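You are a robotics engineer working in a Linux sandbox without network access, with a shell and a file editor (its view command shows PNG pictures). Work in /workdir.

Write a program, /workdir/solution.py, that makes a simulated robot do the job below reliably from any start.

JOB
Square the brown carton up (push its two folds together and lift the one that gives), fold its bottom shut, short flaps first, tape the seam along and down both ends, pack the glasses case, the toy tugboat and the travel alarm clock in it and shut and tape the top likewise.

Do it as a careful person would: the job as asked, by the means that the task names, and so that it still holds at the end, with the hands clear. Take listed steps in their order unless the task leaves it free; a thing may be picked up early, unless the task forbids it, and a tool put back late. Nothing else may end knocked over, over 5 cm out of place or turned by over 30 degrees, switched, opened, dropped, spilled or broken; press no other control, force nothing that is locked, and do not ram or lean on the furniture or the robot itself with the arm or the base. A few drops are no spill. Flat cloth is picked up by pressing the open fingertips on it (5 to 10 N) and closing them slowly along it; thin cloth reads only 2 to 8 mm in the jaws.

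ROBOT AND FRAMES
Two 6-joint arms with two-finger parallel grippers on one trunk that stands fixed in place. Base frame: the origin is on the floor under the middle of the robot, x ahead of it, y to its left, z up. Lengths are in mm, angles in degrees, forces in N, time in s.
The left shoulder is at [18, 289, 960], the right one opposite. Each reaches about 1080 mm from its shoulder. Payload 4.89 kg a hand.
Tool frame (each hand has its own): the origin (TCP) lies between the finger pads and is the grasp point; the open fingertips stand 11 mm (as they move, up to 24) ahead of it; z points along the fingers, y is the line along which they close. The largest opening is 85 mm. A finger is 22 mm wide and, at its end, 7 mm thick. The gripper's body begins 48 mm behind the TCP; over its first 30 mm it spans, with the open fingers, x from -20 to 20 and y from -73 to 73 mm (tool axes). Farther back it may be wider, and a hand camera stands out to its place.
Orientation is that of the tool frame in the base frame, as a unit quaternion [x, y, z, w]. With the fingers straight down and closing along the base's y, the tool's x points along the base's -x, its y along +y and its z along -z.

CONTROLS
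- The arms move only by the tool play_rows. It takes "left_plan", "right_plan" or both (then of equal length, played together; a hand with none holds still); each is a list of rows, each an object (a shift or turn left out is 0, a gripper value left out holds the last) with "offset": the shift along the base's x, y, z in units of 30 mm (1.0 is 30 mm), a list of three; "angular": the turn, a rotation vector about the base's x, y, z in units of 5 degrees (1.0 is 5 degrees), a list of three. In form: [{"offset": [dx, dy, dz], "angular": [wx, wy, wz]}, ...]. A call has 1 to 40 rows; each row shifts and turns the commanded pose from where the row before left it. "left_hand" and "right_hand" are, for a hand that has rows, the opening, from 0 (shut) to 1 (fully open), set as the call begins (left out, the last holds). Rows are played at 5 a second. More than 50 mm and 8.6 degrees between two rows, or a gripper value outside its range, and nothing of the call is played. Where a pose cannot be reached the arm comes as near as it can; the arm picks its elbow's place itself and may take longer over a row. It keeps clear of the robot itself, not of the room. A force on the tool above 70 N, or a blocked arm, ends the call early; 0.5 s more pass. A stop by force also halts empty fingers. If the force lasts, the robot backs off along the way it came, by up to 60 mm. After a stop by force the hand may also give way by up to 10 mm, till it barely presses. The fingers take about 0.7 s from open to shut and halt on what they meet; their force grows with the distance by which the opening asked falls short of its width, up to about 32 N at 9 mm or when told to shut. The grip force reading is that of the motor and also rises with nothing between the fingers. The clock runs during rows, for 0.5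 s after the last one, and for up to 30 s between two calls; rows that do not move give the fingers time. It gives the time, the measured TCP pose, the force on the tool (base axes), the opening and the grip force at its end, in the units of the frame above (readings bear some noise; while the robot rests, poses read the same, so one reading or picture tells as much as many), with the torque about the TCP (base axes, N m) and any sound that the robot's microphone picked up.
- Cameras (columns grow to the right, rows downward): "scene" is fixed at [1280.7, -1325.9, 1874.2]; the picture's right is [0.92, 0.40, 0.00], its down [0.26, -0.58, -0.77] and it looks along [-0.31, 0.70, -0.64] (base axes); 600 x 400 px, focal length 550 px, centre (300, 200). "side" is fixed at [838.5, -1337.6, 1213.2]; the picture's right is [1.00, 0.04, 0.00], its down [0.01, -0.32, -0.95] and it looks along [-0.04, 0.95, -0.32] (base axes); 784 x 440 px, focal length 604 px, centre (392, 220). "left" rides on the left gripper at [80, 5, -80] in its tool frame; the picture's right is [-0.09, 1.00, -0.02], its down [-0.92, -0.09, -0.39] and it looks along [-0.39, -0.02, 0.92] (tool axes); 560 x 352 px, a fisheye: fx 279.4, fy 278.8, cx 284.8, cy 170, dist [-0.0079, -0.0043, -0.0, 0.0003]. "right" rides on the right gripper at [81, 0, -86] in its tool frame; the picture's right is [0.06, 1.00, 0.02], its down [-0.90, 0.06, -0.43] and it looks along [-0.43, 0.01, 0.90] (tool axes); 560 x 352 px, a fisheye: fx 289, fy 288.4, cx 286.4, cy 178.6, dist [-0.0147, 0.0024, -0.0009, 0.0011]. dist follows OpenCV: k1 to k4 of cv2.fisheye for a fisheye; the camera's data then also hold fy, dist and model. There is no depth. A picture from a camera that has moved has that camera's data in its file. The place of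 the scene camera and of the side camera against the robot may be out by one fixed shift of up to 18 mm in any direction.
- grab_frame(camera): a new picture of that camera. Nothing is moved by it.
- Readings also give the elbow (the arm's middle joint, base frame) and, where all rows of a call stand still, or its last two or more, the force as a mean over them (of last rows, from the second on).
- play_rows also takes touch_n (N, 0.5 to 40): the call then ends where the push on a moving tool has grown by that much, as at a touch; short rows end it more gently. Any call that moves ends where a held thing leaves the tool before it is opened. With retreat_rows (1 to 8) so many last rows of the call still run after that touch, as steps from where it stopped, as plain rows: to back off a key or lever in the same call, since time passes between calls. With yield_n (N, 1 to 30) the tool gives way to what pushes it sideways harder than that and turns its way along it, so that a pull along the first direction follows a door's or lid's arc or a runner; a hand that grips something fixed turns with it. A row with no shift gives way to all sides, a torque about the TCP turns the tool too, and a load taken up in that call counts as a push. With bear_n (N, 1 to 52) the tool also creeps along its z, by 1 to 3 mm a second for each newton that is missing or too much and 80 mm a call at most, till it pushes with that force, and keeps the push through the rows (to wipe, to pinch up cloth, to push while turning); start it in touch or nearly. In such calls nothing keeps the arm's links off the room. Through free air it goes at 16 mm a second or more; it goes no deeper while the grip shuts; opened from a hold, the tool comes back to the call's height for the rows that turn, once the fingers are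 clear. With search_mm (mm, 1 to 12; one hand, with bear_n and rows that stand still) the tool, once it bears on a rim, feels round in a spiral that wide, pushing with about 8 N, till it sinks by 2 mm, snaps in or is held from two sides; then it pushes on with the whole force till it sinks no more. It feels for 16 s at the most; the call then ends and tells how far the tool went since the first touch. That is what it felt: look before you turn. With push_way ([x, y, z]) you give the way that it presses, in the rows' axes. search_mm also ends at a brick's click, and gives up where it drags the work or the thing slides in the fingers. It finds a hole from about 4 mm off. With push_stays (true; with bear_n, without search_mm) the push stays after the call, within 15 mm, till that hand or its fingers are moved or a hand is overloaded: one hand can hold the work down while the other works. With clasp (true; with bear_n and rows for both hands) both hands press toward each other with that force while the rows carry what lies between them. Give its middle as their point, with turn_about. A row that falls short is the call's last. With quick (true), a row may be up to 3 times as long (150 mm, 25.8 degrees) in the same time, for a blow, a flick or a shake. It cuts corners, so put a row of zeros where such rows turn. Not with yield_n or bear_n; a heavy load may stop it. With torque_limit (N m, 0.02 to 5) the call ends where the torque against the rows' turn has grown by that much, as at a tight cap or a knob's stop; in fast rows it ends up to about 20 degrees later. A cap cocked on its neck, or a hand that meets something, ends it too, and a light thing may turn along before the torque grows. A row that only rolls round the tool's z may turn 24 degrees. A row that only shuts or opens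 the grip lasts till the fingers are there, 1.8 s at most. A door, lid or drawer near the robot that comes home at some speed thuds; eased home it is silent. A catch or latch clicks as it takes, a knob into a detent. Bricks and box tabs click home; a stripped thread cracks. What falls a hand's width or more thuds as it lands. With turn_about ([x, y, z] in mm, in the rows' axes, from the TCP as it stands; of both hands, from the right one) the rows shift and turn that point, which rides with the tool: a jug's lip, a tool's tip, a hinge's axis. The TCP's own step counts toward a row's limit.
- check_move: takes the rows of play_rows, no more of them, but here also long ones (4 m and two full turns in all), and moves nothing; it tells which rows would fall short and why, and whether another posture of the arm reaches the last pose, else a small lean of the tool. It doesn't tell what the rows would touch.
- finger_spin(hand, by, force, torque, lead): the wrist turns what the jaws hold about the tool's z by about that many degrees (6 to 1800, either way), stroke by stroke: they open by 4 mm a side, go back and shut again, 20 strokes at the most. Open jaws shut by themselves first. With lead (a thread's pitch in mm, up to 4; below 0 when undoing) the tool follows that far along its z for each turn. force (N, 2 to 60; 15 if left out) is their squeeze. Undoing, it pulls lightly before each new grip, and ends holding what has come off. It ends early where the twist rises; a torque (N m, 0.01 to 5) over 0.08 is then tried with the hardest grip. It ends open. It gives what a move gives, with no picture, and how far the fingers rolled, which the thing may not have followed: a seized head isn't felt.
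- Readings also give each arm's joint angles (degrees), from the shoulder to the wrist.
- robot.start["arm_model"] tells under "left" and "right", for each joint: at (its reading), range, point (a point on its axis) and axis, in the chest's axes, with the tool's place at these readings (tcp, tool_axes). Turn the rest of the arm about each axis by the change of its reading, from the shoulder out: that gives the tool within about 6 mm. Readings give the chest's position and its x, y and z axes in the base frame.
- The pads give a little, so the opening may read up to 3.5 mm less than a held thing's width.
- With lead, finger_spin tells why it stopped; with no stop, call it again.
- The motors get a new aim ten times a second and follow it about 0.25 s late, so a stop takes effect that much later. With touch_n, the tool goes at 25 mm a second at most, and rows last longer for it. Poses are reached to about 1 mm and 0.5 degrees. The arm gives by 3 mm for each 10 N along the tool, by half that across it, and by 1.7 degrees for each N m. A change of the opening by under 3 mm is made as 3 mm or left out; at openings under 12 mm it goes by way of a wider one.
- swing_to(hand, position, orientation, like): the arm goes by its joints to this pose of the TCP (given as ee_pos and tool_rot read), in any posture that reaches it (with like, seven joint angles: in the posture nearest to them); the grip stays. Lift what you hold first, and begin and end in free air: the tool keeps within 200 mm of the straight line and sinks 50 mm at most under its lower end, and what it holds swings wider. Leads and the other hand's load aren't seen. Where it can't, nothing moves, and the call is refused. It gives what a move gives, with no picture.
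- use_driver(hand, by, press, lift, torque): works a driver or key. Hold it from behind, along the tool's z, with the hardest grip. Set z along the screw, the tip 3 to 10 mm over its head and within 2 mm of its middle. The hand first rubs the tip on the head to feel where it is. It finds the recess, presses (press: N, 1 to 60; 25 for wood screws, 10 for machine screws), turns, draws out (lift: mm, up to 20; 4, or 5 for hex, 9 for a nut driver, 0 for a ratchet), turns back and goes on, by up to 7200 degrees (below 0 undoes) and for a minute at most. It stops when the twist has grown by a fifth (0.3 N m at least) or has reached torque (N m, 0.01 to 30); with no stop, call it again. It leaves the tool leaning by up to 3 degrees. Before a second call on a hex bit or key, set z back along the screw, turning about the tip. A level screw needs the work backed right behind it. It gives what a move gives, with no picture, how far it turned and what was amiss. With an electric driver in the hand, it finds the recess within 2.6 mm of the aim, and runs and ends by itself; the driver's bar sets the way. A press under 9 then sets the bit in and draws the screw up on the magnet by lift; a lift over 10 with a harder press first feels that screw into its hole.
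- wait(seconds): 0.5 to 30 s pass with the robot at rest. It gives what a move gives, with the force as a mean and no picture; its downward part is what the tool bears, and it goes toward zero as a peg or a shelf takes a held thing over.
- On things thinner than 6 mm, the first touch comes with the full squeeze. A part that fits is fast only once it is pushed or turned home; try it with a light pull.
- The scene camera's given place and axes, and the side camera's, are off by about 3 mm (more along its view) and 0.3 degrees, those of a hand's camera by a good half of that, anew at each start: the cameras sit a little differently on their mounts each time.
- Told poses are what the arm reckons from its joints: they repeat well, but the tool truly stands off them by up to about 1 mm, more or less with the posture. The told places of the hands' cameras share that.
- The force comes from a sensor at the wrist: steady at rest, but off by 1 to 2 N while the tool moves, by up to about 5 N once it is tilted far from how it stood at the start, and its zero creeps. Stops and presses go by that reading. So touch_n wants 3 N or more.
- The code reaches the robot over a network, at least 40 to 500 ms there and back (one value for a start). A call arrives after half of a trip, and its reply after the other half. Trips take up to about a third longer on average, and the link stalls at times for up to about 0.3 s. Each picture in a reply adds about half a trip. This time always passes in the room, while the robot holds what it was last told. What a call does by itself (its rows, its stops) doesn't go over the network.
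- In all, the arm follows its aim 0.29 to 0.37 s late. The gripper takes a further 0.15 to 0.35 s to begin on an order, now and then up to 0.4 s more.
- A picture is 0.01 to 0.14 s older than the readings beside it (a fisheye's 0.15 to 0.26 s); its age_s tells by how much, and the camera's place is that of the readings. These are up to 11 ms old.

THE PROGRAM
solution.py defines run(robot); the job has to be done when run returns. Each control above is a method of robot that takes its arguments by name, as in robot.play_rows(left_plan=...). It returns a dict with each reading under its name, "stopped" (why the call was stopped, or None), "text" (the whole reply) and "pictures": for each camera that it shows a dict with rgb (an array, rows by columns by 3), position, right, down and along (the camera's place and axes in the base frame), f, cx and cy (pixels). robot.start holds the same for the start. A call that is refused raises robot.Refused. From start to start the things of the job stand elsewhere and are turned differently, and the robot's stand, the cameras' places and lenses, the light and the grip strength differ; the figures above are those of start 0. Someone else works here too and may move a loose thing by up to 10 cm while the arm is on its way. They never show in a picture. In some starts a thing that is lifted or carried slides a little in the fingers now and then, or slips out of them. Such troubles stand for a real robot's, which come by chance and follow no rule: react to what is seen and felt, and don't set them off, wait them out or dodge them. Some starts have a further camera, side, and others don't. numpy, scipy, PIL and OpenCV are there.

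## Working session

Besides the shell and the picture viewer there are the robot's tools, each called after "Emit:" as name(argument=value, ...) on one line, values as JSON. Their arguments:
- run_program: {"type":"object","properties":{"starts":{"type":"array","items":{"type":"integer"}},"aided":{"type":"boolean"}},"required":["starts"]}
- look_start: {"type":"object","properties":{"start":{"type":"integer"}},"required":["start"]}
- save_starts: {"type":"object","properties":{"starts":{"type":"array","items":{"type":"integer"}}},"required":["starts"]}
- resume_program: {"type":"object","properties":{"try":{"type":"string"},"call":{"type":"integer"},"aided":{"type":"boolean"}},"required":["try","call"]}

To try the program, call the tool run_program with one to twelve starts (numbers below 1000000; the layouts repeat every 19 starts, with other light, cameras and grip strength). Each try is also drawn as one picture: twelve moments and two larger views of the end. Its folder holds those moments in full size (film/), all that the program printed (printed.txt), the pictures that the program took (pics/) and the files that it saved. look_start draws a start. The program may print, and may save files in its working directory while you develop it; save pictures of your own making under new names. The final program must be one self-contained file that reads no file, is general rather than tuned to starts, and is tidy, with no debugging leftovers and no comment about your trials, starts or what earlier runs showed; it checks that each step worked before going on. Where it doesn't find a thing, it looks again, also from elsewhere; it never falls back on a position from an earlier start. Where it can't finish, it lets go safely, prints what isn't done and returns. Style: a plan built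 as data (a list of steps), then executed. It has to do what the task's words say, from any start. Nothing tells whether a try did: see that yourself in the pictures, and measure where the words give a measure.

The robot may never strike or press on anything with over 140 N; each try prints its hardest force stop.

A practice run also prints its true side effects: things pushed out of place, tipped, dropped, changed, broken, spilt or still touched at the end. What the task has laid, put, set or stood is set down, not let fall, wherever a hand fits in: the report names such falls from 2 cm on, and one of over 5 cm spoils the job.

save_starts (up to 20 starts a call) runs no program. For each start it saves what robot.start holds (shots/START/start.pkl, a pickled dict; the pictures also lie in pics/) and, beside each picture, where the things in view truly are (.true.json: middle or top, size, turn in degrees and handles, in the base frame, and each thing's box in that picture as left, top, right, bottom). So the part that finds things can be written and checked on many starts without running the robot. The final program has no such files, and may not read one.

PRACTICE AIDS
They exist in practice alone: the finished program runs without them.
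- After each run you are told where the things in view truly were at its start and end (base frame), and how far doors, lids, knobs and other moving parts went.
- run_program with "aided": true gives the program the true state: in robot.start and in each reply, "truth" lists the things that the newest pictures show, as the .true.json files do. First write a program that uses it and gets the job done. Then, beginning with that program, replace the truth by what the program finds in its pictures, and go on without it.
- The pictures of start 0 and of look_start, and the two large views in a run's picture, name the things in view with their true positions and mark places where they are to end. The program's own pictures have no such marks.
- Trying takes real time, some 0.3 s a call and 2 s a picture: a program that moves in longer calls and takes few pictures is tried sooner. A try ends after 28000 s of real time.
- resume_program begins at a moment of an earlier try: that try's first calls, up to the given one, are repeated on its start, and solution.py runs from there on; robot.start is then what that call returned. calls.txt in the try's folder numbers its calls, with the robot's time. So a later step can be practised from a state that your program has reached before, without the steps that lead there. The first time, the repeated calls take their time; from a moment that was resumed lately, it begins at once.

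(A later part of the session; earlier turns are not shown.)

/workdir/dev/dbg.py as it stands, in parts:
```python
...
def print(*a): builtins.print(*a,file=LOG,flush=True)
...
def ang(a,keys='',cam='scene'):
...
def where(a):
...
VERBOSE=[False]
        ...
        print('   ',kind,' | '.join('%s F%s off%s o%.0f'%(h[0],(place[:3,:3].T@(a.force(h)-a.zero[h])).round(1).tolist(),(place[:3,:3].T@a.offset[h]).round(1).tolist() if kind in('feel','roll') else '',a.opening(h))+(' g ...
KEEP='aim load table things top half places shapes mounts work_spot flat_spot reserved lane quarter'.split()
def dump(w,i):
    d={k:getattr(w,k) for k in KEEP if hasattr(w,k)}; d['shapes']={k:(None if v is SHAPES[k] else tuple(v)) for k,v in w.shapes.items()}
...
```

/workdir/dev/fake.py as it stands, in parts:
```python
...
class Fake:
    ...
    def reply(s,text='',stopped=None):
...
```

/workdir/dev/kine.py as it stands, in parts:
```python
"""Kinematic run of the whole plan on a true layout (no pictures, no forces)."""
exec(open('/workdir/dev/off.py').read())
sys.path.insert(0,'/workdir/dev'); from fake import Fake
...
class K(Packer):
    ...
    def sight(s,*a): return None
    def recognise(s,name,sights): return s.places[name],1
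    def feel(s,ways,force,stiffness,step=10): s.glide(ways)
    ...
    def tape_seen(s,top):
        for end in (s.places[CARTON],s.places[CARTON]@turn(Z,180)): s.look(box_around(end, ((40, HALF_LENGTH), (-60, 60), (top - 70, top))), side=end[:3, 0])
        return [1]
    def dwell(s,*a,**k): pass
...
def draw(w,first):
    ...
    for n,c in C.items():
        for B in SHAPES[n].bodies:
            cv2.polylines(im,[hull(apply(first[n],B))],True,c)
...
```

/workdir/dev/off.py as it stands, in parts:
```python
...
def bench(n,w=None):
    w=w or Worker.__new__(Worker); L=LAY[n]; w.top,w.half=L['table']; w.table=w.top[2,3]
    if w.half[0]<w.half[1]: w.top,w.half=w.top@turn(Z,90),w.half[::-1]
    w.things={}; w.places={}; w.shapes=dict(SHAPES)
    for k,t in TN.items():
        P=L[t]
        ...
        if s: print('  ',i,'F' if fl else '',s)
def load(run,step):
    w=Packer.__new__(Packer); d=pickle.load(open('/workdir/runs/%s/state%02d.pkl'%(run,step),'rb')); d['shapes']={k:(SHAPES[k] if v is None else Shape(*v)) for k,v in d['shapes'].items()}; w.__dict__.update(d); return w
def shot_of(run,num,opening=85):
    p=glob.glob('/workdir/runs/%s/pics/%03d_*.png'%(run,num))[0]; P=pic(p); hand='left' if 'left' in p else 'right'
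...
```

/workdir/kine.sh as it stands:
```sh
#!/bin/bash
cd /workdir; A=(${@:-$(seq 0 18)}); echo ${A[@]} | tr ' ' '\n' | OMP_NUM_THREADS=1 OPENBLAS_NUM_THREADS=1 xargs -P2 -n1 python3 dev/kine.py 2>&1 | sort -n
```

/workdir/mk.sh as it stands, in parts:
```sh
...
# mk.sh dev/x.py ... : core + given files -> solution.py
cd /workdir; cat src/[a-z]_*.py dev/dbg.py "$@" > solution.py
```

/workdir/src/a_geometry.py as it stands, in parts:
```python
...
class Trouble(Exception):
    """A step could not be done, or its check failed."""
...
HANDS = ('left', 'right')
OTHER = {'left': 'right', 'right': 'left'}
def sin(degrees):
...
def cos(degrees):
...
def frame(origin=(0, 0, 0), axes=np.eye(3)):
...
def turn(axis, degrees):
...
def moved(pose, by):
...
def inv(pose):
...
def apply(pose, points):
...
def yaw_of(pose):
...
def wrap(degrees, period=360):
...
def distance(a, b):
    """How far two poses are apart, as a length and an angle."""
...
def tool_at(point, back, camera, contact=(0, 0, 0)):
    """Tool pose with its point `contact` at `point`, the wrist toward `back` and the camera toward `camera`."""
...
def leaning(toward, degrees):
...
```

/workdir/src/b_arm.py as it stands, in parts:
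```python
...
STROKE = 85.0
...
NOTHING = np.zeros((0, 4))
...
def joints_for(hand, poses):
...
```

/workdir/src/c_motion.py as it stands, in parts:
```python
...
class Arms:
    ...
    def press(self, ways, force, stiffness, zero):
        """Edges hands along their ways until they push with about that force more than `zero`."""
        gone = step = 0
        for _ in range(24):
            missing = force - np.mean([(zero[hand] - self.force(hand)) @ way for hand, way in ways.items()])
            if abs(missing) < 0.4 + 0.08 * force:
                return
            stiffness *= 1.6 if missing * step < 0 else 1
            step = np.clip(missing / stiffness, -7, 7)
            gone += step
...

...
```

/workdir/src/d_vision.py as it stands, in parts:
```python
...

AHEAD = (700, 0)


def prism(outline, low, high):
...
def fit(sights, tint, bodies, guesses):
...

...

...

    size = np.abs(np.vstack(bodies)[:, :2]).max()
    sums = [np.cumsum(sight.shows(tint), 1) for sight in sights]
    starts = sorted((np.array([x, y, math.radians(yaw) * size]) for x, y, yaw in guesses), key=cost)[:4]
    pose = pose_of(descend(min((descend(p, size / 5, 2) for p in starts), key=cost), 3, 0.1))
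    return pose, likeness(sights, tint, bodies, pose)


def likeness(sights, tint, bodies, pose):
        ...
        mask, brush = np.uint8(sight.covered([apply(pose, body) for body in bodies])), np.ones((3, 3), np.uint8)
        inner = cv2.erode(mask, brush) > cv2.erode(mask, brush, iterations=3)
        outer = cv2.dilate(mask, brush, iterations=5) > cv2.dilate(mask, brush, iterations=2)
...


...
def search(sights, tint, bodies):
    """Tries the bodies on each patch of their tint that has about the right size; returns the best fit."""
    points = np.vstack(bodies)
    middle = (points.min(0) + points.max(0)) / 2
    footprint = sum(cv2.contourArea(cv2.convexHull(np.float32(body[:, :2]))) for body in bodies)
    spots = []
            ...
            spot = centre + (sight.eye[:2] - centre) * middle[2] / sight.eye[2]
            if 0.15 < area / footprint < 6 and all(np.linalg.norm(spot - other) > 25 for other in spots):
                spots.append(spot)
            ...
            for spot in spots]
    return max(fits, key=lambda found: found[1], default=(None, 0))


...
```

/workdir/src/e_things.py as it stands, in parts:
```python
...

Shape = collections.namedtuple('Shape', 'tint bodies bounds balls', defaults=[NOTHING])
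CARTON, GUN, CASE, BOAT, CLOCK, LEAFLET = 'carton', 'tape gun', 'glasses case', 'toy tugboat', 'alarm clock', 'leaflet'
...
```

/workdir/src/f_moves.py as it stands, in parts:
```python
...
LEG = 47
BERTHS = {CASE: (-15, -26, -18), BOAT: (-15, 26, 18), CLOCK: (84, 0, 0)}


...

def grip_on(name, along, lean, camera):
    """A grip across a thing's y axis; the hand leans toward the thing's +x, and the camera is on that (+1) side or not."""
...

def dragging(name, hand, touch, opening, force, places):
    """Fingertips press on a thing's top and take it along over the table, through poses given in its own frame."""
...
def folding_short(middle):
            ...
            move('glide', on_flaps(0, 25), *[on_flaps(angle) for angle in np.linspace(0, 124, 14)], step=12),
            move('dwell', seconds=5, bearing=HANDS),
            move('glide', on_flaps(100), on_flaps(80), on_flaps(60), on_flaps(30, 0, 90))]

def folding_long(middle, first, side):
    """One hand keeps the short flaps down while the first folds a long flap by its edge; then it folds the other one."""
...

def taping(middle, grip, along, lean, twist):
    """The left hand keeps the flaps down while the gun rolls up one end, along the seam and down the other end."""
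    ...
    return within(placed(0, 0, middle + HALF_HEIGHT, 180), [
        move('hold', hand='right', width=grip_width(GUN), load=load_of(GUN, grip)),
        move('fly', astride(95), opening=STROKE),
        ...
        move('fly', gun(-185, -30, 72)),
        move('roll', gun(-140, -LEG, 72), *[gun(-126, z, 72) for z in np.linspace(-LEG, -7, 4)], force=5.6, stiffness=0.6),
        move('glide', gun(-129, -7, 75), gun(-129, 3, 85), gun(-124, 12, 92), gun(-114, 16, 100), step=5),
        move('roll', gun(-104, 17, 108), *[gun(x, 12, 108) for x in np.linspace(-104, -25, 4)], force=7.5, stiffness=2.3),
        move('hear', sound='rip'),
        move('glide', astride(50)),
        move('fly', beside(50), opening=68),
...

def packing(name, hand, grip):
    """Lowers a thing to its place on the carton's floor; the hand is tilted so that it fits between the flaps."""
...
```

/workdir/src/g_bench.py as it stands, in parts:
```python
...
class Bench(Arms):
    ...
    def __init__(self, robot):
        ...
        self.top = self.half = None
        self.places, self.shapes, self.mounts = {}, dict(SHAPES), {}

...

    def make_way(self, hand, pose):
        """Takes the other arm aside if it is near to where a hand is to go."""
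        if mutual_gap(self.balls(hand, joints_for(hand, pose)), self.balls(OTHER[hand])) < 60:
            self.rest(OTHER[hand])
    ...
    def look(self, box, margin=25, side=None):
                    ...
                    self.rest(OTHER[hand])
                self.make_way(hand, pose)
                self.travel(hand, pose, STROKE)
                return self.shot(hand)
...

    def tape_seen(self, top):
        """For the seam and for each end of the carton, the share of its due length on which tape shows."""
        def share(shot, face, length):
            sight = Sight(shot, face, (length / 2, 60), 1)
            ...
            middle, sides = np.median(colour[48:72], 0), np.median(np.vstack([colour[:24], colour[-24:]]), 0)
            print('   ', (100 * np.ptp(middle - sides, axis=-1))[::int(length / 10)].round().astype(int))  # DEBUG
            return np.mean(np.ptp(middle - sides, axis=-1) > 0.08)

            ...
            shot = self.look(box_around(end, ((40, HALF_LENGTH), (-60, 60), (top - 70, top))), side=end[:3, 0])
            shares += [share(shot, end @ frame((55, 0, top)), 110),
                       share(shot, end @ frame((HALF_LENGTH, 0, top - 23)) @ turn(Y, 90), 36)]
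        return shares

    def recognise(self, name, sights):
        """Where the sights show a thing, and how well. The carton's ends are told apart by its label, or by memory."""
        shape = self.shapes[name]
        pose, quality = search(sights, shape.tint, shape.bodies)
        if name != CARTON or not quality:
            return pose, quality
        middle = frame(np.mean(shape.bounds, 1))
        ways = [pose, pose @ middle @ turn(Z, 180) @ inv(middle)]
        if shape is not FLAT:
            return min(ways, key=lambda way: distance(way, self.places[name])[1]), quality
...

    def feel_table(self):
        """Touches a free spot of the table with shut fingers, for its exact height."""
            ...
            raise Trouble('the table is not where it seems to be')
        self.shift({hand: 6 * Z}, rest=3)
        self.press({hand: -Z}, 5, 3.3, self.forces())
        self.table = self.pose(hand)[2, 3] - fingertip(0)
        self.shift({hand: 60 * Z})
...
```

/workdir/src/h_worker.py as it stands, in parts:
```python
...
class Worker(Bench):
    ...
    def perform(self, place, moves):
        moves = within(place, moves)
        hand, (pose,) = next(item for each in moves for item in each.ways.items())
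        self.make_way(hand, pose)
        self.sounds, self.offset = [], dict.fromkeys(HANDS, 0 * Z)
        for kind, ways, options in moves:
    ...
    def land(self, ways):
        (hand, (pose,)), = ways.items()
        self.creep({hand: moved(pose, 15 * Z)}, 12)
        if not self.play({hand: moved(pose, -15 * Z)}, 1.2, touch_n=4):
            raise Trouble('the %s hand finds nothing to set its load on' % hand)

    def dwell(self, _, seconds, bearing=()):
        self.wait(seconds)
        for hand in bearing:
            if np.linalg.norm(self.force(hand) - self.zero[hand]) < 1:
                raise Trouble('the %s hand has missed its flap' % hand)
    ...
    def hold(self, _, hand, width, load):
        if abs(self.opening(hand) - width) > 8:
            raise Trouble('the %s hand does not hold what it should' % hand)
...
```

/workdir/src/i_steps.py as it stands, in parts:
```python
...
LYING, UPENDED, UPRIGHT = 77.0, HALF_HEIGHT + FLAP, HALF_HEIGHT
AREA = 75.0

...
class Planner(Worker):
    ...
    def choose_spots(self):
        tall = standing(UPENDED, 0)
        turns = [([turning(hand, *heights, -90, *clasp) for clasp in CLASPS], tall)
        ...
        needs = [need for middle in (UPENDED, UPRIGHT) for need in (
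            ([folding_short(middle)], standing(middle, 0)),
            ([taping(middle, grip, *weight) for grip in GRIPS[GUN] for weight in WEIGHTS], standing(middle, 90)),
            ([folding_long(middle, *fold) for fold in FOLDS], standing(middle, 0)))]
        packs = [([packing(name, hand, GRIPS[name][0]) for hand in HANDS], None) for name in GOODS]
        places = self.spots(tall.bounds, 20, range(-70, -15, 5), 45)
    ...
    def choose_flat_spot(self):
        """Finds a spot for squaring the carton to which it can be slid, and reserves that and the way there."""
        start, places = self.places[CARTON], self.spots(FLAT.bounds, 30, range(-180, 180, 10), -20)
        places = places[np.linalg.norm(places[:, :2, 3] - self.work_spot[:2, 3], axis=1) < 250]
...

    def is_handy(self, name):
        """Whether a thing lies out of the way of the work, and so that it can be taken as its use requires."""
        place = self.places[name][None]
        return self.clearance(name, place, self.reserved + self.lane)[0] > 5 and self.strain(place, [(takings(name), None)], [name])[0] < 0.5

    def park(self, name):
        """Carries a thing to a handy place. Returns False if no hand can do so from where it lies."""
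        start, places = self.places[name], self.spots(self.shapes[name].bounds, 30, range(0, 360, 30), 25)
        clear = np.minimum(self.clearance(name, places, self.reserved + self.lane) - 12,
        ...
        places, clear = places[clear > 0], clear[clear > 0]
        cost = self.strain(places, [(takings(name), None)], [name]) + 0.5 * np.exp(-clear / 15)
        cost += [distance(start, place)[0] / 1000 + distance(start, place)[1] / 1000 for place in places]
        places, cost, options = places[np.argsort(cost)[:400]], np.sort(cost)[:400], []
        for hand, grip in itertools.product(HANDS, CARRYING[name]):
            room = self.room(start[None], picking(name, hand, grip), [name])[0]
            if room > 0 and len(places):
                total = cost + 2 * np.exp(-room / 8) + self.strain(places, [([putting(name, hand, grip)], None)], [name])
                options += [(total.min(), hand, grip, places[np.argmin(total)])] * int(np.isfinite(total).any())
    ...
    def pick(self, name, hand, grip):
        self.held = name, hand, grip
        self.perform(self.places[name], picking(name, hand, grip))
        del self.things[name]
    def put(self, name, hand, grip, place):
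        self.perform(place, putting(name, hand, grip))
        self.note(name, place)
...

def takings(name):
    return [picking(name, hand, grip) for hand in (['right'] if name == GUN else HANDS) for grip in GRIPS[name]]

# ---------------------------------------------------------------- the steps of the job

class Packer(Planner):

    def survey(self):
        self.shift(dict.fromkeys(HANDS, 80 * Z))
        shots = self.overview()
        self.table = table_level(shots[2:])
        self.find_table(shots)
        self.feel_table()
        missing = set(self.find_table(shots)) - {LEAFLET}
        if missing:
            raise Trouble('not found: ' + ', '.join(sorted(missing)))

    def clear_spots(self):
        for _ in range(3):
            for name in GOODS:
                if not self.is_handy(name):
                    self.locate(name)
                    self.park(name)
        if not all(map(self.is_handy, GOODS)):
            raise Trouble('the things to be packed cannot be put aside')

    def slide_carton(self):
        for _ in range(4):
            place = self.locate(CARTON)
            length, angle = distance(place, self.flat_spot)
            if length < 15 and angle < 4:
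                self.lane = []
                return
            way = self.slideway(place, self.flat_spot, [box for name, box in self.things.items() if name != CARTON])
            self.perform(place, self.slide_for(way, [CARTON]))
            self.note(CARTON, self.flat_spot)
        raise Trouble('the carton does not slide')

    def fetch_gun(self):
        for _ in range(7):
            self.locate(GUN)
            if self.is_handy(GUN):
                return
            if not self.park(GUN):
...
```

View /tmp/a.png

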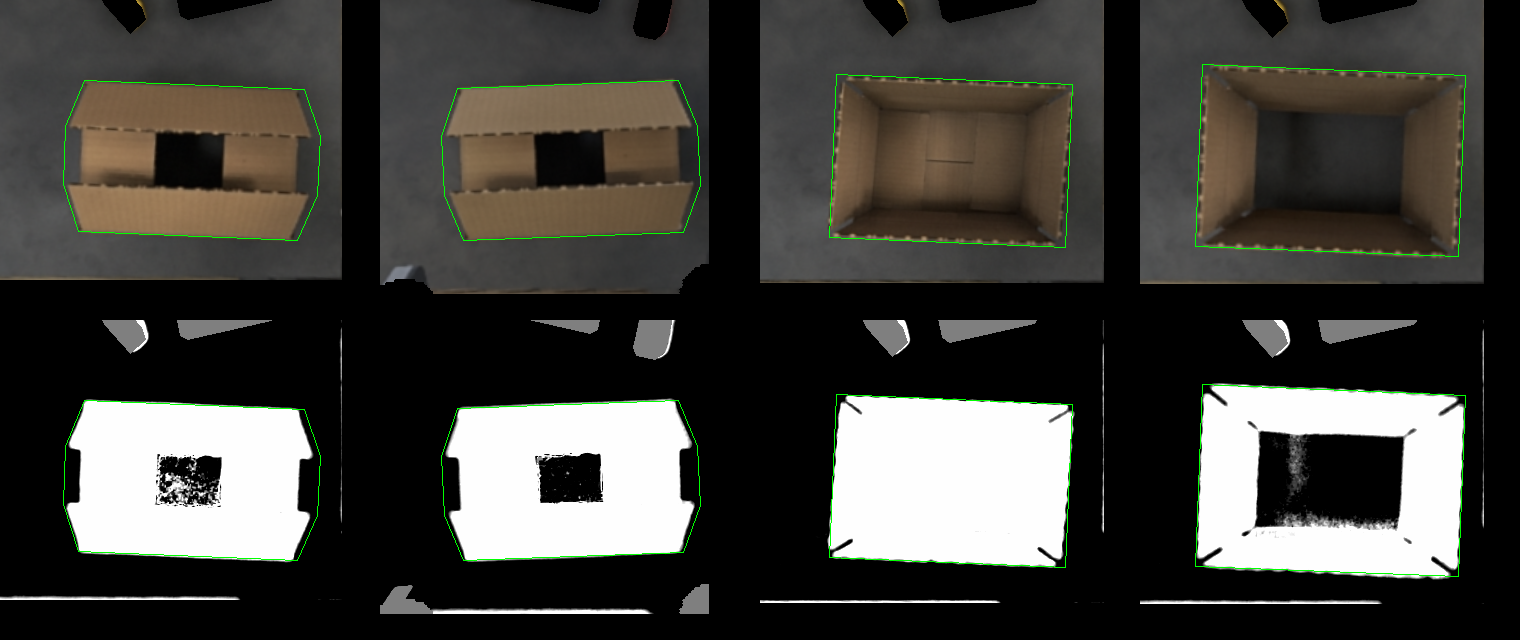

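```bash
cd /workdir && mkdir -p bak/044 && cp src/* bak/044/ && python3 - <<'E'
def sub(path,*pairs):
    s=open(path).read()
    for a,b in pairs:
        assert a in s,(path,a)
        s=s.replace(a,b)
    open(path,'w').write(s)
def cut(path,a,b,new):
    s=open(path).read(); i=s.index(a); j=s.index(b,i) if b else len(s)
    open(path,'w').write(s[:i]+new+s[j:])
open('dev/ed.py','w').write('''def sub(path,*pairs):
    s=open(path).read()
    for a,b in pairs:
        assert a in s,(path,a)
        s=s.replace(a,b)
    open(path,'w').write(s)
def cut(path,a,b,new):
    s=open(path).read(); i=s.index(a); j=s.index(b,i) if b else len(s)
    open(path,'w').write(s[:i]+new+s[j:])
''')
sub('src/c_motion.py',("""        gone = step = 0
""","""        gone, step, slack = 0, 0, 0.4 + 0.08 * force
"""),("""            if abs(missing) < 0.4 + 0.08 * force:
                return
            stiffness *= 1.6 if missing * step < 0 else 1
""","""            if -slack < missing < 0.4 + 0.08 * force:
                return
            if missing * step < 0:
                stiffness, slack = 1.4 * stiffness, 2 * slack
"""))
sub('src/d_vision.py',
("""Returns the pose and how well it fits.\"\"\"""","""\"\"\""""),
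("cover their tint best. \"","cover their tint best.\""),
("sums = [np.cumsum(sight.shows(tint), 1) for sight in sights]","sums = [np.cumsum(cv2.GaussianBlur(sight.shows(tint), (0, 0), min(size / 30, 4)), 1) for sight in sights]"),
("""    pose = pose_of(descend(min((descend(p, size / 5, 2) for p in starts), key=cost), 3, 0.1))
    return pose, likeness(sights, tint, bodies, pose)
""","""    best = descend(min((descend(p, size / 5, 2) for p in starts), key=cost), 3, 0.1)
    return Fit(pose_of(best), likeness(sights, tint, bodies, pose_of(best)), -cost(best))
"""),
("AHEAD = (700, 0)\n","AHEAD = (700, 0)\nFit = collections.namedtuple('Fit', 'pose quality cover')\n"),
("inner = cv2.erode(mask, brush) > cv2.erode(mask, brush, iterations=3)","inner = cv2.erode(mask, brush, iterations=2) > cv2.erode(mask, brush, iterations=5)"),
("""    points = np.vstack(bodies)
    middle = (points.min(0) + points.max(0)) / 2
""","""    middle = (bodies[-1].min(0) + bodies[-1].max(0)) / 2
"""),("0.15 < area / footprint","0.08 < area / footprint"),
("return max(fits, key=lambda found: found[1], default=(None, 0))","return max(fits, key=lambda found: found.quality, default=Fit(None, 0, 0))"))

cut('src/e_things.py',"Shape = collections",None,'''Shape = collections.namedtuple('Shape', 'name tint bodies bounds balls', defaults=[NOTHING])
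CARTON, GUN, CASE, BOAT, CLOCK, LEAFLET = 'carton', 'tape gun', 'glasses case', 'toy tugboat', 'alarm clock', 'leaflet'
GOODS = (CASE, BOAT, CLOCK)
HALF_LENGTH, HALF_WIDTH, HALF_HEIGHT, FLAP = 113.75, 78.5, 50.0, 74.0
ROLLER = np.array([141.5, -50.5, 29])


def card(*bodies):
    points = np.vstack(bodies)
    return Shape(CARTON, 'brown', [points], np.column_stack([points.min(0), points.max(0)]))


def lying(near, far):
    return card(block((-HALF_LENGTH, HALF_LENGTH), (-near, far), (0, 2 * HALF_WIDTH)))


def standing(middle, near=0, far=None):
    """The carton with its middle at that height and its upper long flaps, at -y and at +y, folded by these angles."""
    rim = middle + HALF_HEIGHT
    edges = [block(np.array([-1, 1]) * (106 if angle else 112), [side * (HALF_WIDTH - FLAP * sin(angle))], [rim + FLAP * cos(angle)])
             for side, angle in ((-1, near), (1, near if far is None else far))]
    return card(block((-HALF_LENGTH, HALF_LENGTH), (-HALF_WIDTH, HALF_WIDTH), (0, rim)), *edges)


def small(name, tint, size, quarter, low, high):
    """A thing to be packed. Its tint shows within an outline, of which the half at +y is given, between two heights."""
    x, y, z = np.array(size) / 2
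    body = prism([(u, side * v) for u, v in quarter for side in (-1, 1)], low, high)
    return Shape(name, tint, [body], ((-x, x), (-y, y), (0, 2 * z)),
                 block(np.array([-1, 0, 1]) * max(x - y, 0), [0], [z], [max(y, z) + 6]))


FLAT = card(block((-185, 185), (-123, 123), (2, 9)))._replace(
    balls=block(np.linspace(-185, 185, 13), np.linspace(-123, 123, 9), [5], [0]))
LABEL = block((25, 125), (-30, 30), [8])
TAPE_ROLL = prism(circle(38, 10, 55) + circle(141, -50, 14), 0, 56)
SHAPES = [
    Shape(LEAFLET, 'light', [np.array([(x, y, z) for x in (-210, 210) for y, z in ((-96, 0), (40, 265))], float)],
          ((-210, 210), (-96, 96), (0, 265))),
    Shape(GUN, 'red', [block((-153, -26), (-26, -6), (13, 46)), prism(circle(38, 10, 37), 54, 55)],
          ((-154, 154), (-63, 63), (0, 58)),
          np.array([(x, y, 29, 34) for x, y in circle(38, 10, 23)[::3] + [(95, -20), (130, -40)]]
                   + [(x, -16, 29, 22) for x in (-50, -90, -132)])),
    FLAT,
    small(CASE, 'blue', (140, 52, 32), [(-70, 18), (-62, 26), (62, 26), (70, 18)], 4, 28),
    small(CASE, 'blue', (140, 32, 52), [(-69, 14), (69, 14)], 4, 48),
    small(BOAT, 'red', (92, 42, 44), [(-46, 14), (-36, 21), (15, 21), (46, 0)], 6, 22),
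    small(BOAT, 'red', (92, 60, 42), [(-44, 11), (44, 11)], 2, 40),
    small(CLOCK, 'yellow', (30, 56, 54), [(-14, 27), (14, 27)], 3, 49),
    small(CLOCK, 'yellow', (54, 56, 30), [(-26, 27), (26, 27)], 2, 28)]


def box_around(pose, bounds):
    return pose @ frame(np.mean(bounds, 1)), np.ptp(bounds, axis=1) / 2


def grip_width(shape):
    return 22 if shape.name == GUN else 2 * shape.bounds[1][1]
'''.replace('quarter','outline'))

cut('src/f_moves.py',"def grip_on(","def dragging(",'''def grip_on(shape, along, lean, camera):
    """A grip across a thing's y axis; the hand leans toward the thing's +x, and the camera is on that (+1) side or not."""
    point = (along, -16, 32) if shape.name == GUN else (along, 0, max(31, shape.bounds[2][1] - 16))
    return tool_at(point, leaning(X, lean), camera * X)


def using_grips(shape):
    """The hands and grips with which a thing can be put to its use."""
    if shape.name == GUN:
        return [('right', grip_on(shape, -65, lean, 1)) for lean in (-45, -36, -54)]
    along, lean = {CASE: (-10, -10), BOAT: (0, -10), CLOCK: (0, 25)}[shape.name]
    return [(hand, grip_on(shape, along * camera, lean * camera, camera)) for hand in HANDS for camera in (1, -1)]


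def carrying_grips(shape):
    along, leans = (-60, (0, -25, -50)) if shape.name == GUN else (0, (0, -25, 25))
    return [(hand, grip_on(shape, along, lean, camera)) for hand in HANDS for lean in leans for camera in (1, -1)]


def holding(kind, shape, hand, grip):
    load = np.column_stack([apply(inv(grip), shape.balls[:, :3]), shape.balls[:, 3]])
    return move(kind, hand=hand, width=grip_width(shape), load=load)


def picking(shape, hand, grip):
    return [move('fly', {hand: moved(grip, 75 * Z)}, opening=grip_width(shape) + 22),
            move('verify', name=shape.name, hands=[hand]),
            move('creep', {hand: grip}),
            move('verify', name=shape.name, hands=[hand]),
            holding('take', shape, hand, grip),
            move('glide', {hand: moved(grip, 75 * Z)})]


def putting(shape, hand, grip):
    return [holding('hold', shape, hand, grip),
            move('fly', {hand: moved(grip, (120 if shape.name == GUN else 75) * Z)}),
            move('land', {hand: grip}),
            move('release', hand=hand, opening=grip_width(shape) + 22),
            move('glide', {hand: moved(grip, 75 * Z)})]


''')
cut('src/f_moves.py',"def folding_long(","def taping(",'''def folding_long(middle, hand, side):
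    """Folds a long flap by bearing on its edge, which doesn't push the carton away."""
    def on_edge(angle, up=0):
        point = out * 76.75 + Z * (middle + 48 + 1.75 * sin(angle) + up) + leaning(-out, angle) * np.interp(angle, [15, 35], [72, 76])
        contact = np.interp(angle, [20, 75], [-2, -5]), 0, 21
        return {hand: tool_at(point, leaning(out, np.interp(angle, [30, 75], [15, 26])), out, contact)}

    out = side * Y
    return [move('fly', on_edge(0, 40), opening=51),
            move('glide', on_edge(0, 10)),
            move('glide', *[on_edge(angle) for angle in range(0, 76, 5)], step=4),
            move('dwell', seconds=5, bearing={hand: 2.5}),
            move('glide', on_edge(60, 3), on_edge(45, 3), on_edge(30, 3), on_edge(20, 70), on_edge(-50, 150))]


def folding_first(middle, hand, side):
    """Folds a long flap while the other hand keeps the short ones down."""
    weight = tool_at(Z * (middle + 47) - 30 * side * Y, leaning(-side * Y, 14), -side * Y, (11, 0, 11))
    down, up = {OTHER[hand]: weight}, {OTHER[hand]: moved(weight, (0, 10 * side, 115))}
    return [move('fly', up, opening=STROKE),
            move('creep', down, force=15),
            *folding_long(middle, hand, side),
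            move('glide', up)]


'''.replace("Z * (middle + 47) - 30 * side * Y","Z * (middle + 44) - 41 * side * Y"))
cut('src/f_moves.py',"def packing(",None,'''def packing(shape, hand, grip):
    """Lowers a thing to its place on the carton's floor; the hand is tilted so that it fits between the flaps."""
    x, y, tilt = {CASE: (-15, -26, -18), BOAT: (-15, 26, 18), CLOCK: (91 - shape.bounds[0][1] / 2, 0, 0)}[shape.name]
    height = 8 + grip[2, 3] * cos(tilt) + grip_width(shape) / 2 * abs(sin(tilt))
    pose = frame((x, y, height)) @ turn(X, tilt) @ turn(Z, 180 * (grip[0, 0] > 0)) @ frame(axes=grip[:3, :3])
    return [holding('hold', shape, hand, grip),
            move('fly', {hand: moved(pose, 205 * Z)}),
            move('verify', name=CARTON, hands=[hand]),
            move('land', {hand: pose}),
            holding('hold', shape, hand, grip),
            move('release', hand=hand, opening=grip_width(shape) + 8),
            move('glide', {hand: pose @ frame(-25 * Z)}, {hand: moved(pose, 205 * Z)}, step=12)]


# The variants among which the roomiest is chosen.
CLASPS = list(itertools.product((55, 45, 65, 28, 36), (0, 15, -15, 30)))
WEIGHTS = [(0, 30, 20), (0, 50, 20), (50, 55, 0)]
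FOLDS = list(itertools.product(HANDS, (1, -1)))
''')
sub('src/f_moves.py',("BERTHS = {CASE: (-15, -26, -18), BOAT: (-15, 26, 18), CLOCK: (84, 0, 0)}\n",""),
("move('hold', hand='right', width=grip_width(GUN), load=load_of(GUN, grip)),","holding('hold', TAPE_GUN, 'right', grip),"),
("""force=5.6, stiffness=0.6),
""","""force=5.6, stiffness=0.6),
        move('hear', sound='rip'),
"""),("""4)], force=7.5, stiffness=2.3),
        move('hear', sound='rip'),
""","""4)], force=7.5, stiffness=2.3),
"""),("bearing=HANDS","bearing=dict.fromkeys(HANDS, 1)"))
s=open('src/e_things.py').read()
a=s.index("    Shape(GUN, 'red'"); b=s.index("    FLAT,\n")
gun=s[a:b]; s=s[:a]+"    TAPE_GUN,\n"+s[b:]
gun="TAPE_GUN = "+gun.strip()[:-1].replace("\n          ","\n                 ")+"\n"
s=s.replace("SHAPES = [",gun+"SHAPES = [")
open('src/e_things.py','w').write(s)

sub('src/g_bench.py',("self.places, self.shapes, self.mounts = {}, dict(SHAPES), {}","""self.places, self.shapes, self.mounts, self.doubts = {}, {}, {}, {}
        self.forms = {shape.name: [each for each in SHAPES if each.name == shape.name] for shape in SHAPES}"""),
("""    def make_way(self, hand, pose):""","    def make_way(self, hand, poses):"),
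("if mutual_gap(self.balls(hand, joints_for(hand, pose)), self.balls(OTHER[hand])) < 60:","if mutual_gap(self.balls(hand, joints_for(hand, poses)), self.balls(OTHER[hand])).min() < 60:"),
("self.make_way(hand, pose)\n","self.make_way(hand, [pose])\n"),
("def share(shot, face, length):","def share(shot, face, length, contrast):"),
("np.ptp(middle - sides, axis=-1))[::","np.linalg.norm(middle - sides, axis=-1))[::"),
("np.ptp(middle - sides, axis=-1) > 0.08","np.linalg.norm(middle - sides, axis=-1) > contrast"),
("top)), 110),","top)), 110, 0.07),"),("turn(Y, 90), 36)","turn(Y, 90), 36, 0.3)"))
cut('src/g_bench.py',"    def recognise(","    def feel_table(",'''    def recognise(self, name, sights, least):
        """Notes where, and in which of its forms, the sights show a thing. Returns whether they do so well enough."""
        fits = [(search(sights, shape.tint, shape.bodies), shape) for shape in self.forms[name]]
        (pose, quality, _), shape = max(fits, key=lambda pair: (pair[0].quality > least, pair[0].cover))
        seen(self, name, fits, sights)  # DEBUG
        if quality <= least:
            return False
        middle = frame(np.mean(shape.bounds, 1))
        ways = [pose, pose @ middle @ turn(Z, 180) @ inv(middle)]
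        if shape is FLAT:
            pose = max(ways, key=lambda way: sum(sight.shows('white')[sight.covered([apply(way, LABEL)])].clip(0).sum()
                                                 for sight in sights))
        elif name == CARTON:
            pose = min(ways, key=lambda way: way[1, 0])
        self.note(name, pose, shape)
        return True

    def locate(self, name):
        """Finds a thing anew: where it was, then around there, then anywhere on the table."""
        misses = 0
        for _ in range(6):
            before = self.things[name]
            shot = self.look(before, 25 + 0.3 * before[1][2] + 60 * (misses % 2))
            if self.recognise(name, [self.sight(shot, self.others(name))], 0.55):
                shift = distance(before[0], self.things[name][0])[0]
                if shift > 7:
                    self.doubts.pop(name, None)
                if shift < 40:
                    return self.places[name]
            else:
                misses += 1
                if misses % 2 == 0:
                    self.rest(*HANDS)
                    self.find_all(self.overview())
        raise Trouble('the %s is not to be seen as it should be' % name)

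    def find_all(self, shots):
        """Looks for every thing in the pictures; returns the names of those it did not find."""
        found = []
        for name in self.forms:
            if self.recognise(name, [self.sight(shot, found) for shot in shots], 0.35):
                found.append(name)
        return [name for name in self.forms if name not in found]

''')
sub('src/g_bench.py',("""        self.shift({hand: 6 * Z}, rest=3)
        self.press({hand: -Z}, 5, 3.3, self.forces())
""","""        self.shift({hand: 6 * Z}, rest=3)
        self.press({hand: -Z}, 8, 3.3, self.forces())
"""))
sub('src/h_worker.py',("""        hand, (pose,) = next(item for each in moves for item in each.ways.items())
        self.make_way(hand, pose)
""","""        first = next(hand for each in moves for hand in each.ways)
        self.make_way(first, [pose for each in moves for pose in each.ways.get(first, [])])
"""),
("""        self.creep({hand: moved(pose, 15 * Z)}, 12)
        if not self.play({hand: moved(pose, -15 * Z)}, 1.2, touch_n=4):
            raise Trouble('the %s hand finds nothing to set its load on' % hand)
""","""        touched = self.play({hand: moved(pose, 15 * Z)}, 5, touch_n=10) or self.play({hand: moved(pose, -15 * Z)}, 1.2, touch_n=4)
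        if not touched or distance(self.aim[hand], pose)[0] > 35:
            raise Trouble('the %s hand cannot set its load down' % hand)
"""),("bearing=()):","bearing=None):"),("""        for hand in bearing:
            if np.linalg.norm(self.force(hand) - self.zero[hand]) < 1:""","""        for hand, force in (bearing or {}).items():
            if np.linalg.norm(self.force(hand) - self.zero[hand]) < force:"""),
("if abs(self.opening(hand) - width) > 8:","if not 0.6 * width < self.opening(hand) < width + 8:"))
cut('src/h_worker.py',"        shape = self.shapes[name]\n        print('  verify",None,'''        shape = self.shapes[name]
        misfit = doubt(sights, shape.tint, [apply(self.places[name], body) for body in shape.bodies])
        print('  verify %s %.2f' % (name, misfit))  # DEBUG
        if misfit > self.doubts.get(name, 0.15) + 0.2:
            self.doubts[name] = misfit
            raise Trouble('the %s has moved' % name)
''')
E
grep -n "GRIPS\|CARRYING\|takings\|standing(\|picking\|putting\|packing\|grip_width" src/i_steps.py | cut -c1-60 | wc -l
```

```text
26
```

```bash
cd /workdir && python3 - <<'E'
exec(open('dev/ed.py').read())
P='src/i_steps.py'
sub(P,("for grip in GRIPS[GUN] for weight in WEIGHTS], standing(middle, 90))","for _, grip in using_grips(TAPE_GUN) for weight in WEIGHTS], standing(middle, 90))"),
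("([folding_long(middle, *fold) for fold in FOLDS], standing(middle, 0)))]","([folding_first(middle, *fold) for fold in FOLDS], standing(middle)))]"),
("([folding_short(middle)], standing(middle, 0))","([folding_short(middle)], standing(middle))"),("tall = standing(UPENDED, 0)","tall = standing(UPENDED)"),
("packs = [([packing(name, hand, GRIPS[name][0]) for hand in HANDS], None) for name in GOODS]",
 "packs = [([packing(self.shapes[name], *hold) for hold in using_grips(self.shapes[name])[::2]], None) for name in GOODS]"),
("self.spots(FLAT.bounds, 30, range(-180, 180, 10), -20)","self.spots(FLAT.bounds, 30, [*range(-160, -10, 10), *range(20, 170, 10)], -20)"),
("self.strain(place, [(takings(name), None)], [name])[0] < 0.5","self.awkwardness(name, place)[0] < 0.5"),
("    def is_handy(self","""    def awkwardness(self, name, places):
        shape = self.shapes[name]
        return self.strain(places, [([picking(shape, *hold) for hold in using_grips(shape)], None)], [name])

    def is_handy(self"""),
("start, places = self.places[name], self.spots(self.shapes[name].bounds, 30, range(0, 360, 30), 25)","start, shape = self.places[name], self.shapes[name]\n        places = self.spots(shape.bounds, 30, range(0, 360, 30), 25)"),
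("cost = self.strain(places, [(takings(name), None)], [name]) + 0.5 * np.exp(-clear / 15)","cost = self.awkwardness(name, places) + 0.5 * np.exp(-clear / 20) + np.exp(-self.on_table(places[:, :3, 3]) / 60)"),
("for hand, grip in itertools.product(HANDS, CARRYING[name]):","for hand, grip in carrying_grips(shape):"),
("self.room(start[None], picking(name, hand, grip)","self.room(start[None], picking(shape, hand, grip)"),("[([putting(name, hand, grip)], None)]","[([putting(shape, hand, grip)], None)]"),
("self.perform(self.places[name], picking(name, hand, grip))","self.perform(self.places[name], picking(self.shapes[name], hand, grip))"),
("self.perform(place, putting(name, hand, grip))","self.perform(place, putting(self.shapes[name], hand, grip))"))
cut(P,"def takings(",None,'''# ---------------------------------------------------------------- the steps of the job

class Packer(Planner):
    """Each step ends with a check and raises Trouble if it fails; it can then be taken again."""

    def survey(self):
        if self.table is None:
            self.shift(dict.fromkeys(HANDS, 80 * Z))
        shots = self.overview()
        self.table = table_level(shots[2:])
        self.find_table(shots)
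        self.feel_table()
        missing = set(self.find_table(shots)) - {LEAFLET}
        if missing:
            raise Trouble('not found: ' + ', '.join(sorted(missing)))

    def clear_spots(self):
        for _ in range(3):
            for name in GOODS:
                if not self.is_handy(name):
                    self.locate(name)
                    self.park(name)
        if not all(map(self.is_handy, GOODS)):
            raise Trouble('the things to be packed cannot be put aside')

    def slide_carton(self):
        for _ in range(4):
            place = self.locate(CARTON)
            length, angle = distance(place, self.flat_spot)
            if length < 15 and angle < 4:
                self.lane = []
                return
            way = self.slideway(place, self.flat_spot, [box for name, box in self.things.items() if name != CARTON])
            self.perform(place, self.slide_for(way, [CARTON]))
            self.note(CARTON, self.flat_spot)
        raise Trouble('the carton does not slide')

    def fetch(self, name):
        """Sees to it that a thing lies handy. Returns the hands and grips that can take it for its use."""
        for _ in range(7):
            place, shape = self.locate(name), self.shapes[name]
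            if self.is_handy(name):
                return [hold for hold in using_grips(shape) if self.room(place[None], picking(shape, *hold), [name])[0] > 4]
            if not self.park(name):
                if name != GUN:
                    break
                self.draw_gun()
        raise Trouble('the %s cannot be taken' % name)

    def reshape(self, moves, place, shape):
        """Makes a manoeuvre on the carton, and looks whether that left it in the new shape."""
        self.forms[CARTON] = [self.shapes[CARTON], shape]
        self.perform(self.places[CARTON], moves)
        self.note(CARTON, place, shape)
        self.locate(CARTON)
        if self.shapes[CARTON] is not shape:
            raise Trouble('the carton has not taken its new shape')

    def square(self, shape):
        flat = self.places[CARTON]
        if self.shapes[CARTON] is FLAT:
            place, self.quarter = squared_at(flat)
            self.reshape(self.best(flat, [squaring(lifter_at(flat))], [CARTON]), place, shape)

    def roll_over(self, before, after, shape):
        if self.shapes[CARTON] is not shape:
            degrees = self.quarter if after == UPENDED else -90
            self.reshape(self.clasp_for(self.places[CARTON], before, after, degrees, [CARTON]), self.work_spot, shape)
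        self.forms[CARTON] = [shape]

    def settle(self, middle, variants, skip, body=None):
        """The number of a manoeuvre's roomiest variant. If the carton has strayed too far for it, it is first carried back."""
        for _ in range(3):
            place = self.places[CARTON]
            rooms = np.array([self.room(np.array([place, self.work_spot]), moves, skip, body) for moves in variants])
            here, there = rooms.max(0)
            if here > np.clip(there - 3, 0, 4) and distance(place, self.work_spot)[0] < 40:
                return rooms[:, 0].argmax()
            if there <= 0:
                break
            self.reshape(self.clasp_for(place, middle, middle, 0, [CARTON]), self.work_spot, self.shapes[CARTON])
        raise Trouble('the arms have no room around the carton')

    def folded(self, shape):
        self.forms[CARTON] = [shape]
        self.note(CARTON, self.places[CARTON], shape)

    def fold_short(self, middle):
        self.settle(middle, [folding_short(middle)], [CARTON])
        self.perform(self.places[CARTON], folding_short(middle))
        self.locate(CARTON)

    def fold_first(self, middle):
        hand, self.side = FOLDS[self.settle(middle, [folding_first(middle, *fold) for fold in FOLDS], [CARTON], standing(middle))]
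        self.perform(self.places[CARTON], folding_first(middle, hand, self.side))
        self.folded(standing(middle, *[0, AJAR][::self.side]))
        self.locate(CARTON)

    def fold_second(self, middle):
        variants = [folding_long(middle, hand, -self.side) for hand in HANDS]
        moves = variants[self.settle(middle, variants, [CARTON], standing(middle))]
        self.perform(self.places[CARTON], moves)
        self.folded(standing(middle, AJAR))
        self.locate(CARTON)

    def tape(self, middle, shut):
        if self.shapes[CARTON] is shut and self.is_taped(middle + HALF_HEIGHT):
            return
        choices = [(grip, *weight) for _, grip in self.fetch(GUN) for weight in WEIGHTS]
        grip, *weight = choices[self.settle(middle, [taping(middle, *choice) for choice in choices], [CARTON, GUN], shut)]
        self.forms[CARTON] = [standing(middle, AJAR), shut]
        self.pick(GUN, 'right', grip)
        self.perform(self.places[CARTON], taping(middle, grip, *weight))
        self.put(GUN, 'right', grip, self.places[GUN])
        self.locate(CARTON)
        if self.shapes[CARTON] is not shut or not self.is_taped(middle + HALF_HEIGHT):
            raise Trouble('the tape does not hold the seam and both ends')

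    def pack(self, name):
        holds, shape = self.fetch(name), self.shapes[name]
        hand, grip = holds[self.settle(UPRIGHT, [packing(shape, *hold) for hold in holds], [CARTON, name])]
        self.pick(name, hand, grip)
        self.perform(self.places[CARTON], packing(shape, hand, grip))
        del self.forms[name]
        self.held = None
        self.locate(CARTON)

    def let_go(self):
        """Draws both hands back, and lays what one of them still holds where it was taken from."""
        for hand in HANDS:
            if self.room_gap(self.balls(hand)) < 15:
                self.shift({hand: -25 * self.aim[hand][:3, 2]}, step=10)
            for _ in range(5):
                if self.room_gap(self.balls(hand)) < 15:
                    self.shift({hand: 45 * Z}, step=15)
        if self.held:
            name, hand, grip = self.held
            if len(self.load[hand]) and self.opening(hand) > 10:
                self.put(name, hand, grip, self.places[name])
            self.load[hand], self.held = NOTHING, None
            self.note(name, self.places[name])
        self.rest(*HANDS)


def closing(side, middle):
    return [('fold the short %s flaps' % side, Packer.fold_short, middle),
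            ('fold the first long %s flap' % side, Packer.fold_first, middle),
            ('fold the second long %s flap' % side, Packer.fold_second, middle),
            ('tape the ' + side, Packer.tape, middle, standing(middle, 90))]


PLAN = [
    ('find the table and the things on it', Packer.survey),
    ('choose where to work', Packer.choose_spots),
    ('put aside what is in the way', Packer.clear_spots),
    ('slide the carton within reach of both hands', Packer.slide_carton),
    ('bring the tape gun within reach', Packer.fetch, GUN),
    ('square the carton up', Packer.square, lying(UPENDED, UPENDED)),
    ('turn its bottom up', Packer.roll_over, LYING, UPENDED, standing(UPENDED)),
    *closing('bottom', UPENDED),
    ('lay the carton on its side', Packer.roll_over, UPENDED, LYING, lying(UPENDED, HALF_HEIGHT)),
    ('stand it on its bottom', Packer.roll_over, LYING, UPRIGHT, standing(UPRIGHT)),
    *[('pack the ' + name, Packer.pack, name) for name in GOODS],
    *closing('top', UPRIGHT),
    ('take the hands clear', Packer.rest, *HANDS)]
''')
sub(P,("AREA = 75.0","AREA, AJAR = 75.0, 45.0"))
sub('dev/dbg.py',("KEEP='aim load table things top half places shapes mounts work_spot flat_spot reserved lane quarter'.split()","KEEP='aim load table things top half places shapes forms mounts work_spot flat_spot reserved lane quarter side'.split()"))
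cut('dev/dbg.py',"def dump(",None,'''KNOWN=SHAPES+[a for p in PLAN for a in p if isinstance(a,Shape)]
def enc(s): return next((i for i,k in enumerate(KNOWN) if k is s),tuple(s))
def dec(s): return KNOWN[s] if isinstance(s,int) else Shape(*s)
def dump(w,i):
    d={k:getattr(w,k) for k in KEEP if hasattr(w,k)}; d['shapes']={k:enc(v) for k,v in w.shapes.items()}; d['forms']={k:[enc(s) for s in v] for k,v in w.forms.items()}
    pickle.dump(d,open('state%02d.pkl'%i,'wb'))
def restore(w,text):
    d=pickle.loads(base64.b64decode(text)); d['shapes']={k:dec(v) for k,v in d['shapes'].items()}; d['forms']={k:[dec(s) for s in v] for k,v in d['forms'].items()}; w.__dict__.update(d)
TN={LEAFLET:'leaflet',GUN:'red tape gun',CASE:'glasses case',BOAT:'toy tugboat',CLOCK:'travel alarm clock'}
TRUTH={}
class Spy:
    def __init__(s,r): s.r=r
    def __getattr__(s,k): return getattr(s.r,k)
    def grab_frame(s,camera):
        g=s.r.grab_frame(camera=camera); t=g.get('truth')
        if isinstance(t,dict): t=t.get('things',t)
        TRUTH.clear(); TRUTH.update({x['name']:x for x in t or []}); return g
def seen(w,name,fits,sights):
    f,shape=max(fits,key=lambda p:(p[0].quality>0.55,p[0].cover)); e=''
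    if f.pose is not None:
        t=TRUTH.get(TN.get(name,'brown carton inside'))
        if t and shape is not FLAT:
            d=apply(inv(f.pose),t.get('centre',t.get('top'))); e='err %.0f %.0f %.0f'%(d[0],d[1],wrap(t['yaw']-yaw_of(f.pose),90))+(' tilt %d'%t['tilt'] if t.get('tilt') else '')
        e='(%.0f,%.0f) %.0f '%(*f.pose[:2,3],yaw_of(f.pose))+e
    print('  locate' if len(sights)==1 else '  find',name.split()[-1],e,' '.join('%.2f/%.0f'%(p[0].quality,p[0].cover) for p in fits))
def dev_run(robot,first=0,last=99,state=None,verbose=True):
    VERBOSE[0]=verbose; w=Packer(Spy(robot))
    if state: restore(w,state)
    for i,(text,step,*a) in enumerate(PLAN):
        if first<=i<=last:
            dump(w,i); print(i,text,'t%.1f'%w.reply['time']); said=[]
            for attempt in range(7):
                try:
                    if attempt:
                        w.let_go()
                        if i>2: w.locate(CARTON)
                    step(w,*a); break
                except Trouble as e:
                    e=re.sub('; the commanded.*| .the readings are.*','',str(e)); said.append(e)
                    print('TROUBLE',e,'t%.0f'%w.reply['time']); builtins.print('T',i,e); print('  TRUTH',ang(w),where(w))
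                    if attempt==6 or said.count(e)>2 and 'left the tool' not in e: builtins.print('GAVE UP'); return
            if verbose and i>4: print('  TRUTH',ang(w))
''')
cut('dev/off.py',"def load(","def shot_of",'''KNOWN=SHAPES+[a for p in PLAN for a in p if isinstance(a,Shape)]
def dec(s): return KNOWN[s] if isinstance(s,int) else Shape(*s)
FIRST={s.name:s for s in SHAPES[::-1]}
def seen(*a): pass
def fresh(w=None):
    w=w or Packer.__new__(Packer); w.things={}; w.places={}; w.shapes=dict(FIRST); w.doubts={}; w.forms={shape.name: [each for each in SHAPES if each.name == shape.name] for shape in SHAPES}; return w
def load(run,step):
    w=fresh(); d=pickle.load(open('/workdir/runs/%s/state%02d.pkl'%(run,step),'rb'))
    if 'forms' in d: d['shapes']={k:dec(v) for k,v in d['shapes'].items()}; d['forms']={k:[dec(s) for s in v] for k,v in d['forms'].items()}
    else: del d['shapes']
    w.__dict__.update(d); return w
''')
sub('dev/off.py',("w=w or Worker.__new__(Worker);","w=fresh(w);"),("    w.things={}; w.places={}; w.shapes=dict(SHAPES)\n",""))
sub('dev/kine.py',("def recognise(s,name,sights): return s.places[name],1","def recognise(s,name,sights,least):\n        if name==CARTON: s.note(name,s.places[name],s.forms[name][-1])\n        return True"),("SHAPES[n].bodies","FIRST[n].bodies"),("tape_seen","is_taped"),("return [1]","return True"))
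sub('src/g_bench.py',("def tape_seen(self, top):","def is_taped(self, top):"),('"""For the seam and for each end of the carton, the share of its due length on which tape shows."""','"""Whether a band of another colour shows along the seam and down each end of the carton."""'),("        return shares\n","        return min(shares) > 0.7\n"))
E
cat dev/data.py; cat > dev/vis2.py <<'E'
exec(open('/workdir/dev/off.py').read())
import os
def seen(w,name,fits,sights):
    f,shape=max(fits,key=lambda p:(p[0].quality>0.35,p[0].cover)); T=TRUE.places[name]; k=[p[1] is shape for p in fits].index(True)
    OUT[name]='%s%s %.2f %s'%(name.split()[-1][:4],'*'*k,f.quality,'' if f.pose is None else '%.0f/%.0f'%(np.linalg.norm((f.pose-T)[:2,3]),wrap(yaw_of(f.pose)-yaw_of(T),180)))
for a in sys.argv[1:]:
    if a.isdigit():
        D=pickle.load(open('/workdir/data/%s.pkl'%a,'rb')); n=int(a)%19; shots=[]
        for tag,cam,p,t,aim,op in D:
            if tag in('down','ahead') and cam in HANDS:
                B=[arm_balls(h,joints_for(h,aim[h]),hand_balls(85)) for h in HANDS]; shots.append((p,tuple(map(np.concatenate,zip(*B)))))
    else: n=int(a.split('start')[1])%19; shots=[shot_of(a,k) for k in (4,5,8,9)]
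    TRUE=bench(n); w=fresh(); w.table=TRUE.table; OUT={}; t=time.time(); w.find_table(shots); print(a,' | '.join(OUT.values()),'%.0fs'%(time.time()-t),flush=True)
E
(echo 7 95 96 97 98 99 100 101 103 104 105 106 107 108 109 110 111 112 113; ls runs | grep 044) | tr ' ' '\n' | OMP_NUM_THREADS=1 xargs -P2 -n4 python3 dev/vis2.py 2>&1 | tail -30
```

```text
import pickle,glob,os
def load(n): return pickle.load(open('/workdir/data/%d.pkl'%n,'rb'))
def truth_of(D):
    T={}
    for d in D:
        t=d[3]; t=t.get('things',t) if isinstance(t,dict) else t
        T.update({x['name']:x for x in t or []})
    return T
NS=sorted([7]+[n for n in range(95,114) if n!=102],key=lambda n:n%19)
    B=[arm_balls(h,joints_for(h,aim[h]),hand_balls(85)) for h in HANDS]; shots.append((p,tuple(map(np.concatenate,zip(*B)))))
                                ~~~^^^
IndexError: only integers, slices (`:`), ellipsis (`...`), numpy.newaxis (`None`) and integer or boolean arrays are valid indices
Traceback (most recent call last):
  File "/workdir/dev/vis2.py", line 11, in <module>
    B=[arm_balls(h,joints_for(h,aim[h]),hand_balls(85)) for h in HANDS]; shots.append((p,tuple(map(np.concatenate,zip(*B)))))
                                ~~~^^^
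IndexError: only integers, slices (`:`), ellipsis (`...`), numpy.newaxis (`None`) and integer or boolean arrays are valid indices
Traceback (most recent call last):
  File "/workdir/dev/vis2.py", line 11, in <module>
    B=[arm_balls(h,joints_for(h,aim[h]),hand_balls(85)) for h in HANDS]; shots.append((p,tuple(map(np.concatenate,zip(*B)))))
                                ~~~^^^
IndexError: only integers, slices (`:`), ellipsis (`...`), numpy.newaxis (`None`) and integer or boolean arrays are valid indices
Traceback (most recent call last):
  File "/workdir/dev/vis2.py", line 11, in <module>
    B=[arm_balls(h,joints_for(h,aim[h]),hand_balls(85)) for h in HANDS]; shots.append((p,tuple(map(np.concatenate,zip(*B)))))
                                ~~~^^^
IndexError: only integers, slices (`:`), ellipsis (`...`), numpy.newaxis (`None`) and integer or boolean arrays are valid indices
Traceback (most recent call last):
  File "/workdir/dev/vis2.py", line 12, in <module>
    else: n=int(a.split('start')[1])%19; shots=[shot_of(a,k) for k in (4,5,8,9)]
                                                ~~~~~~~^^^^^
  File "<string>", line 50, in shot_of
IndexError: list index out of range
Traceback (most recent call last):
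  File "/workdir/dev/vis2.py", line 12, in <module>
    else: n=int(a.split('start')[1])%19; shots=[shot_of(a,k) for k in (4,5,8,9)]
                                                ~~~~~~~^^^^^
  File "<string>", line 50, in shot_of
IndexError: list index out of range
```

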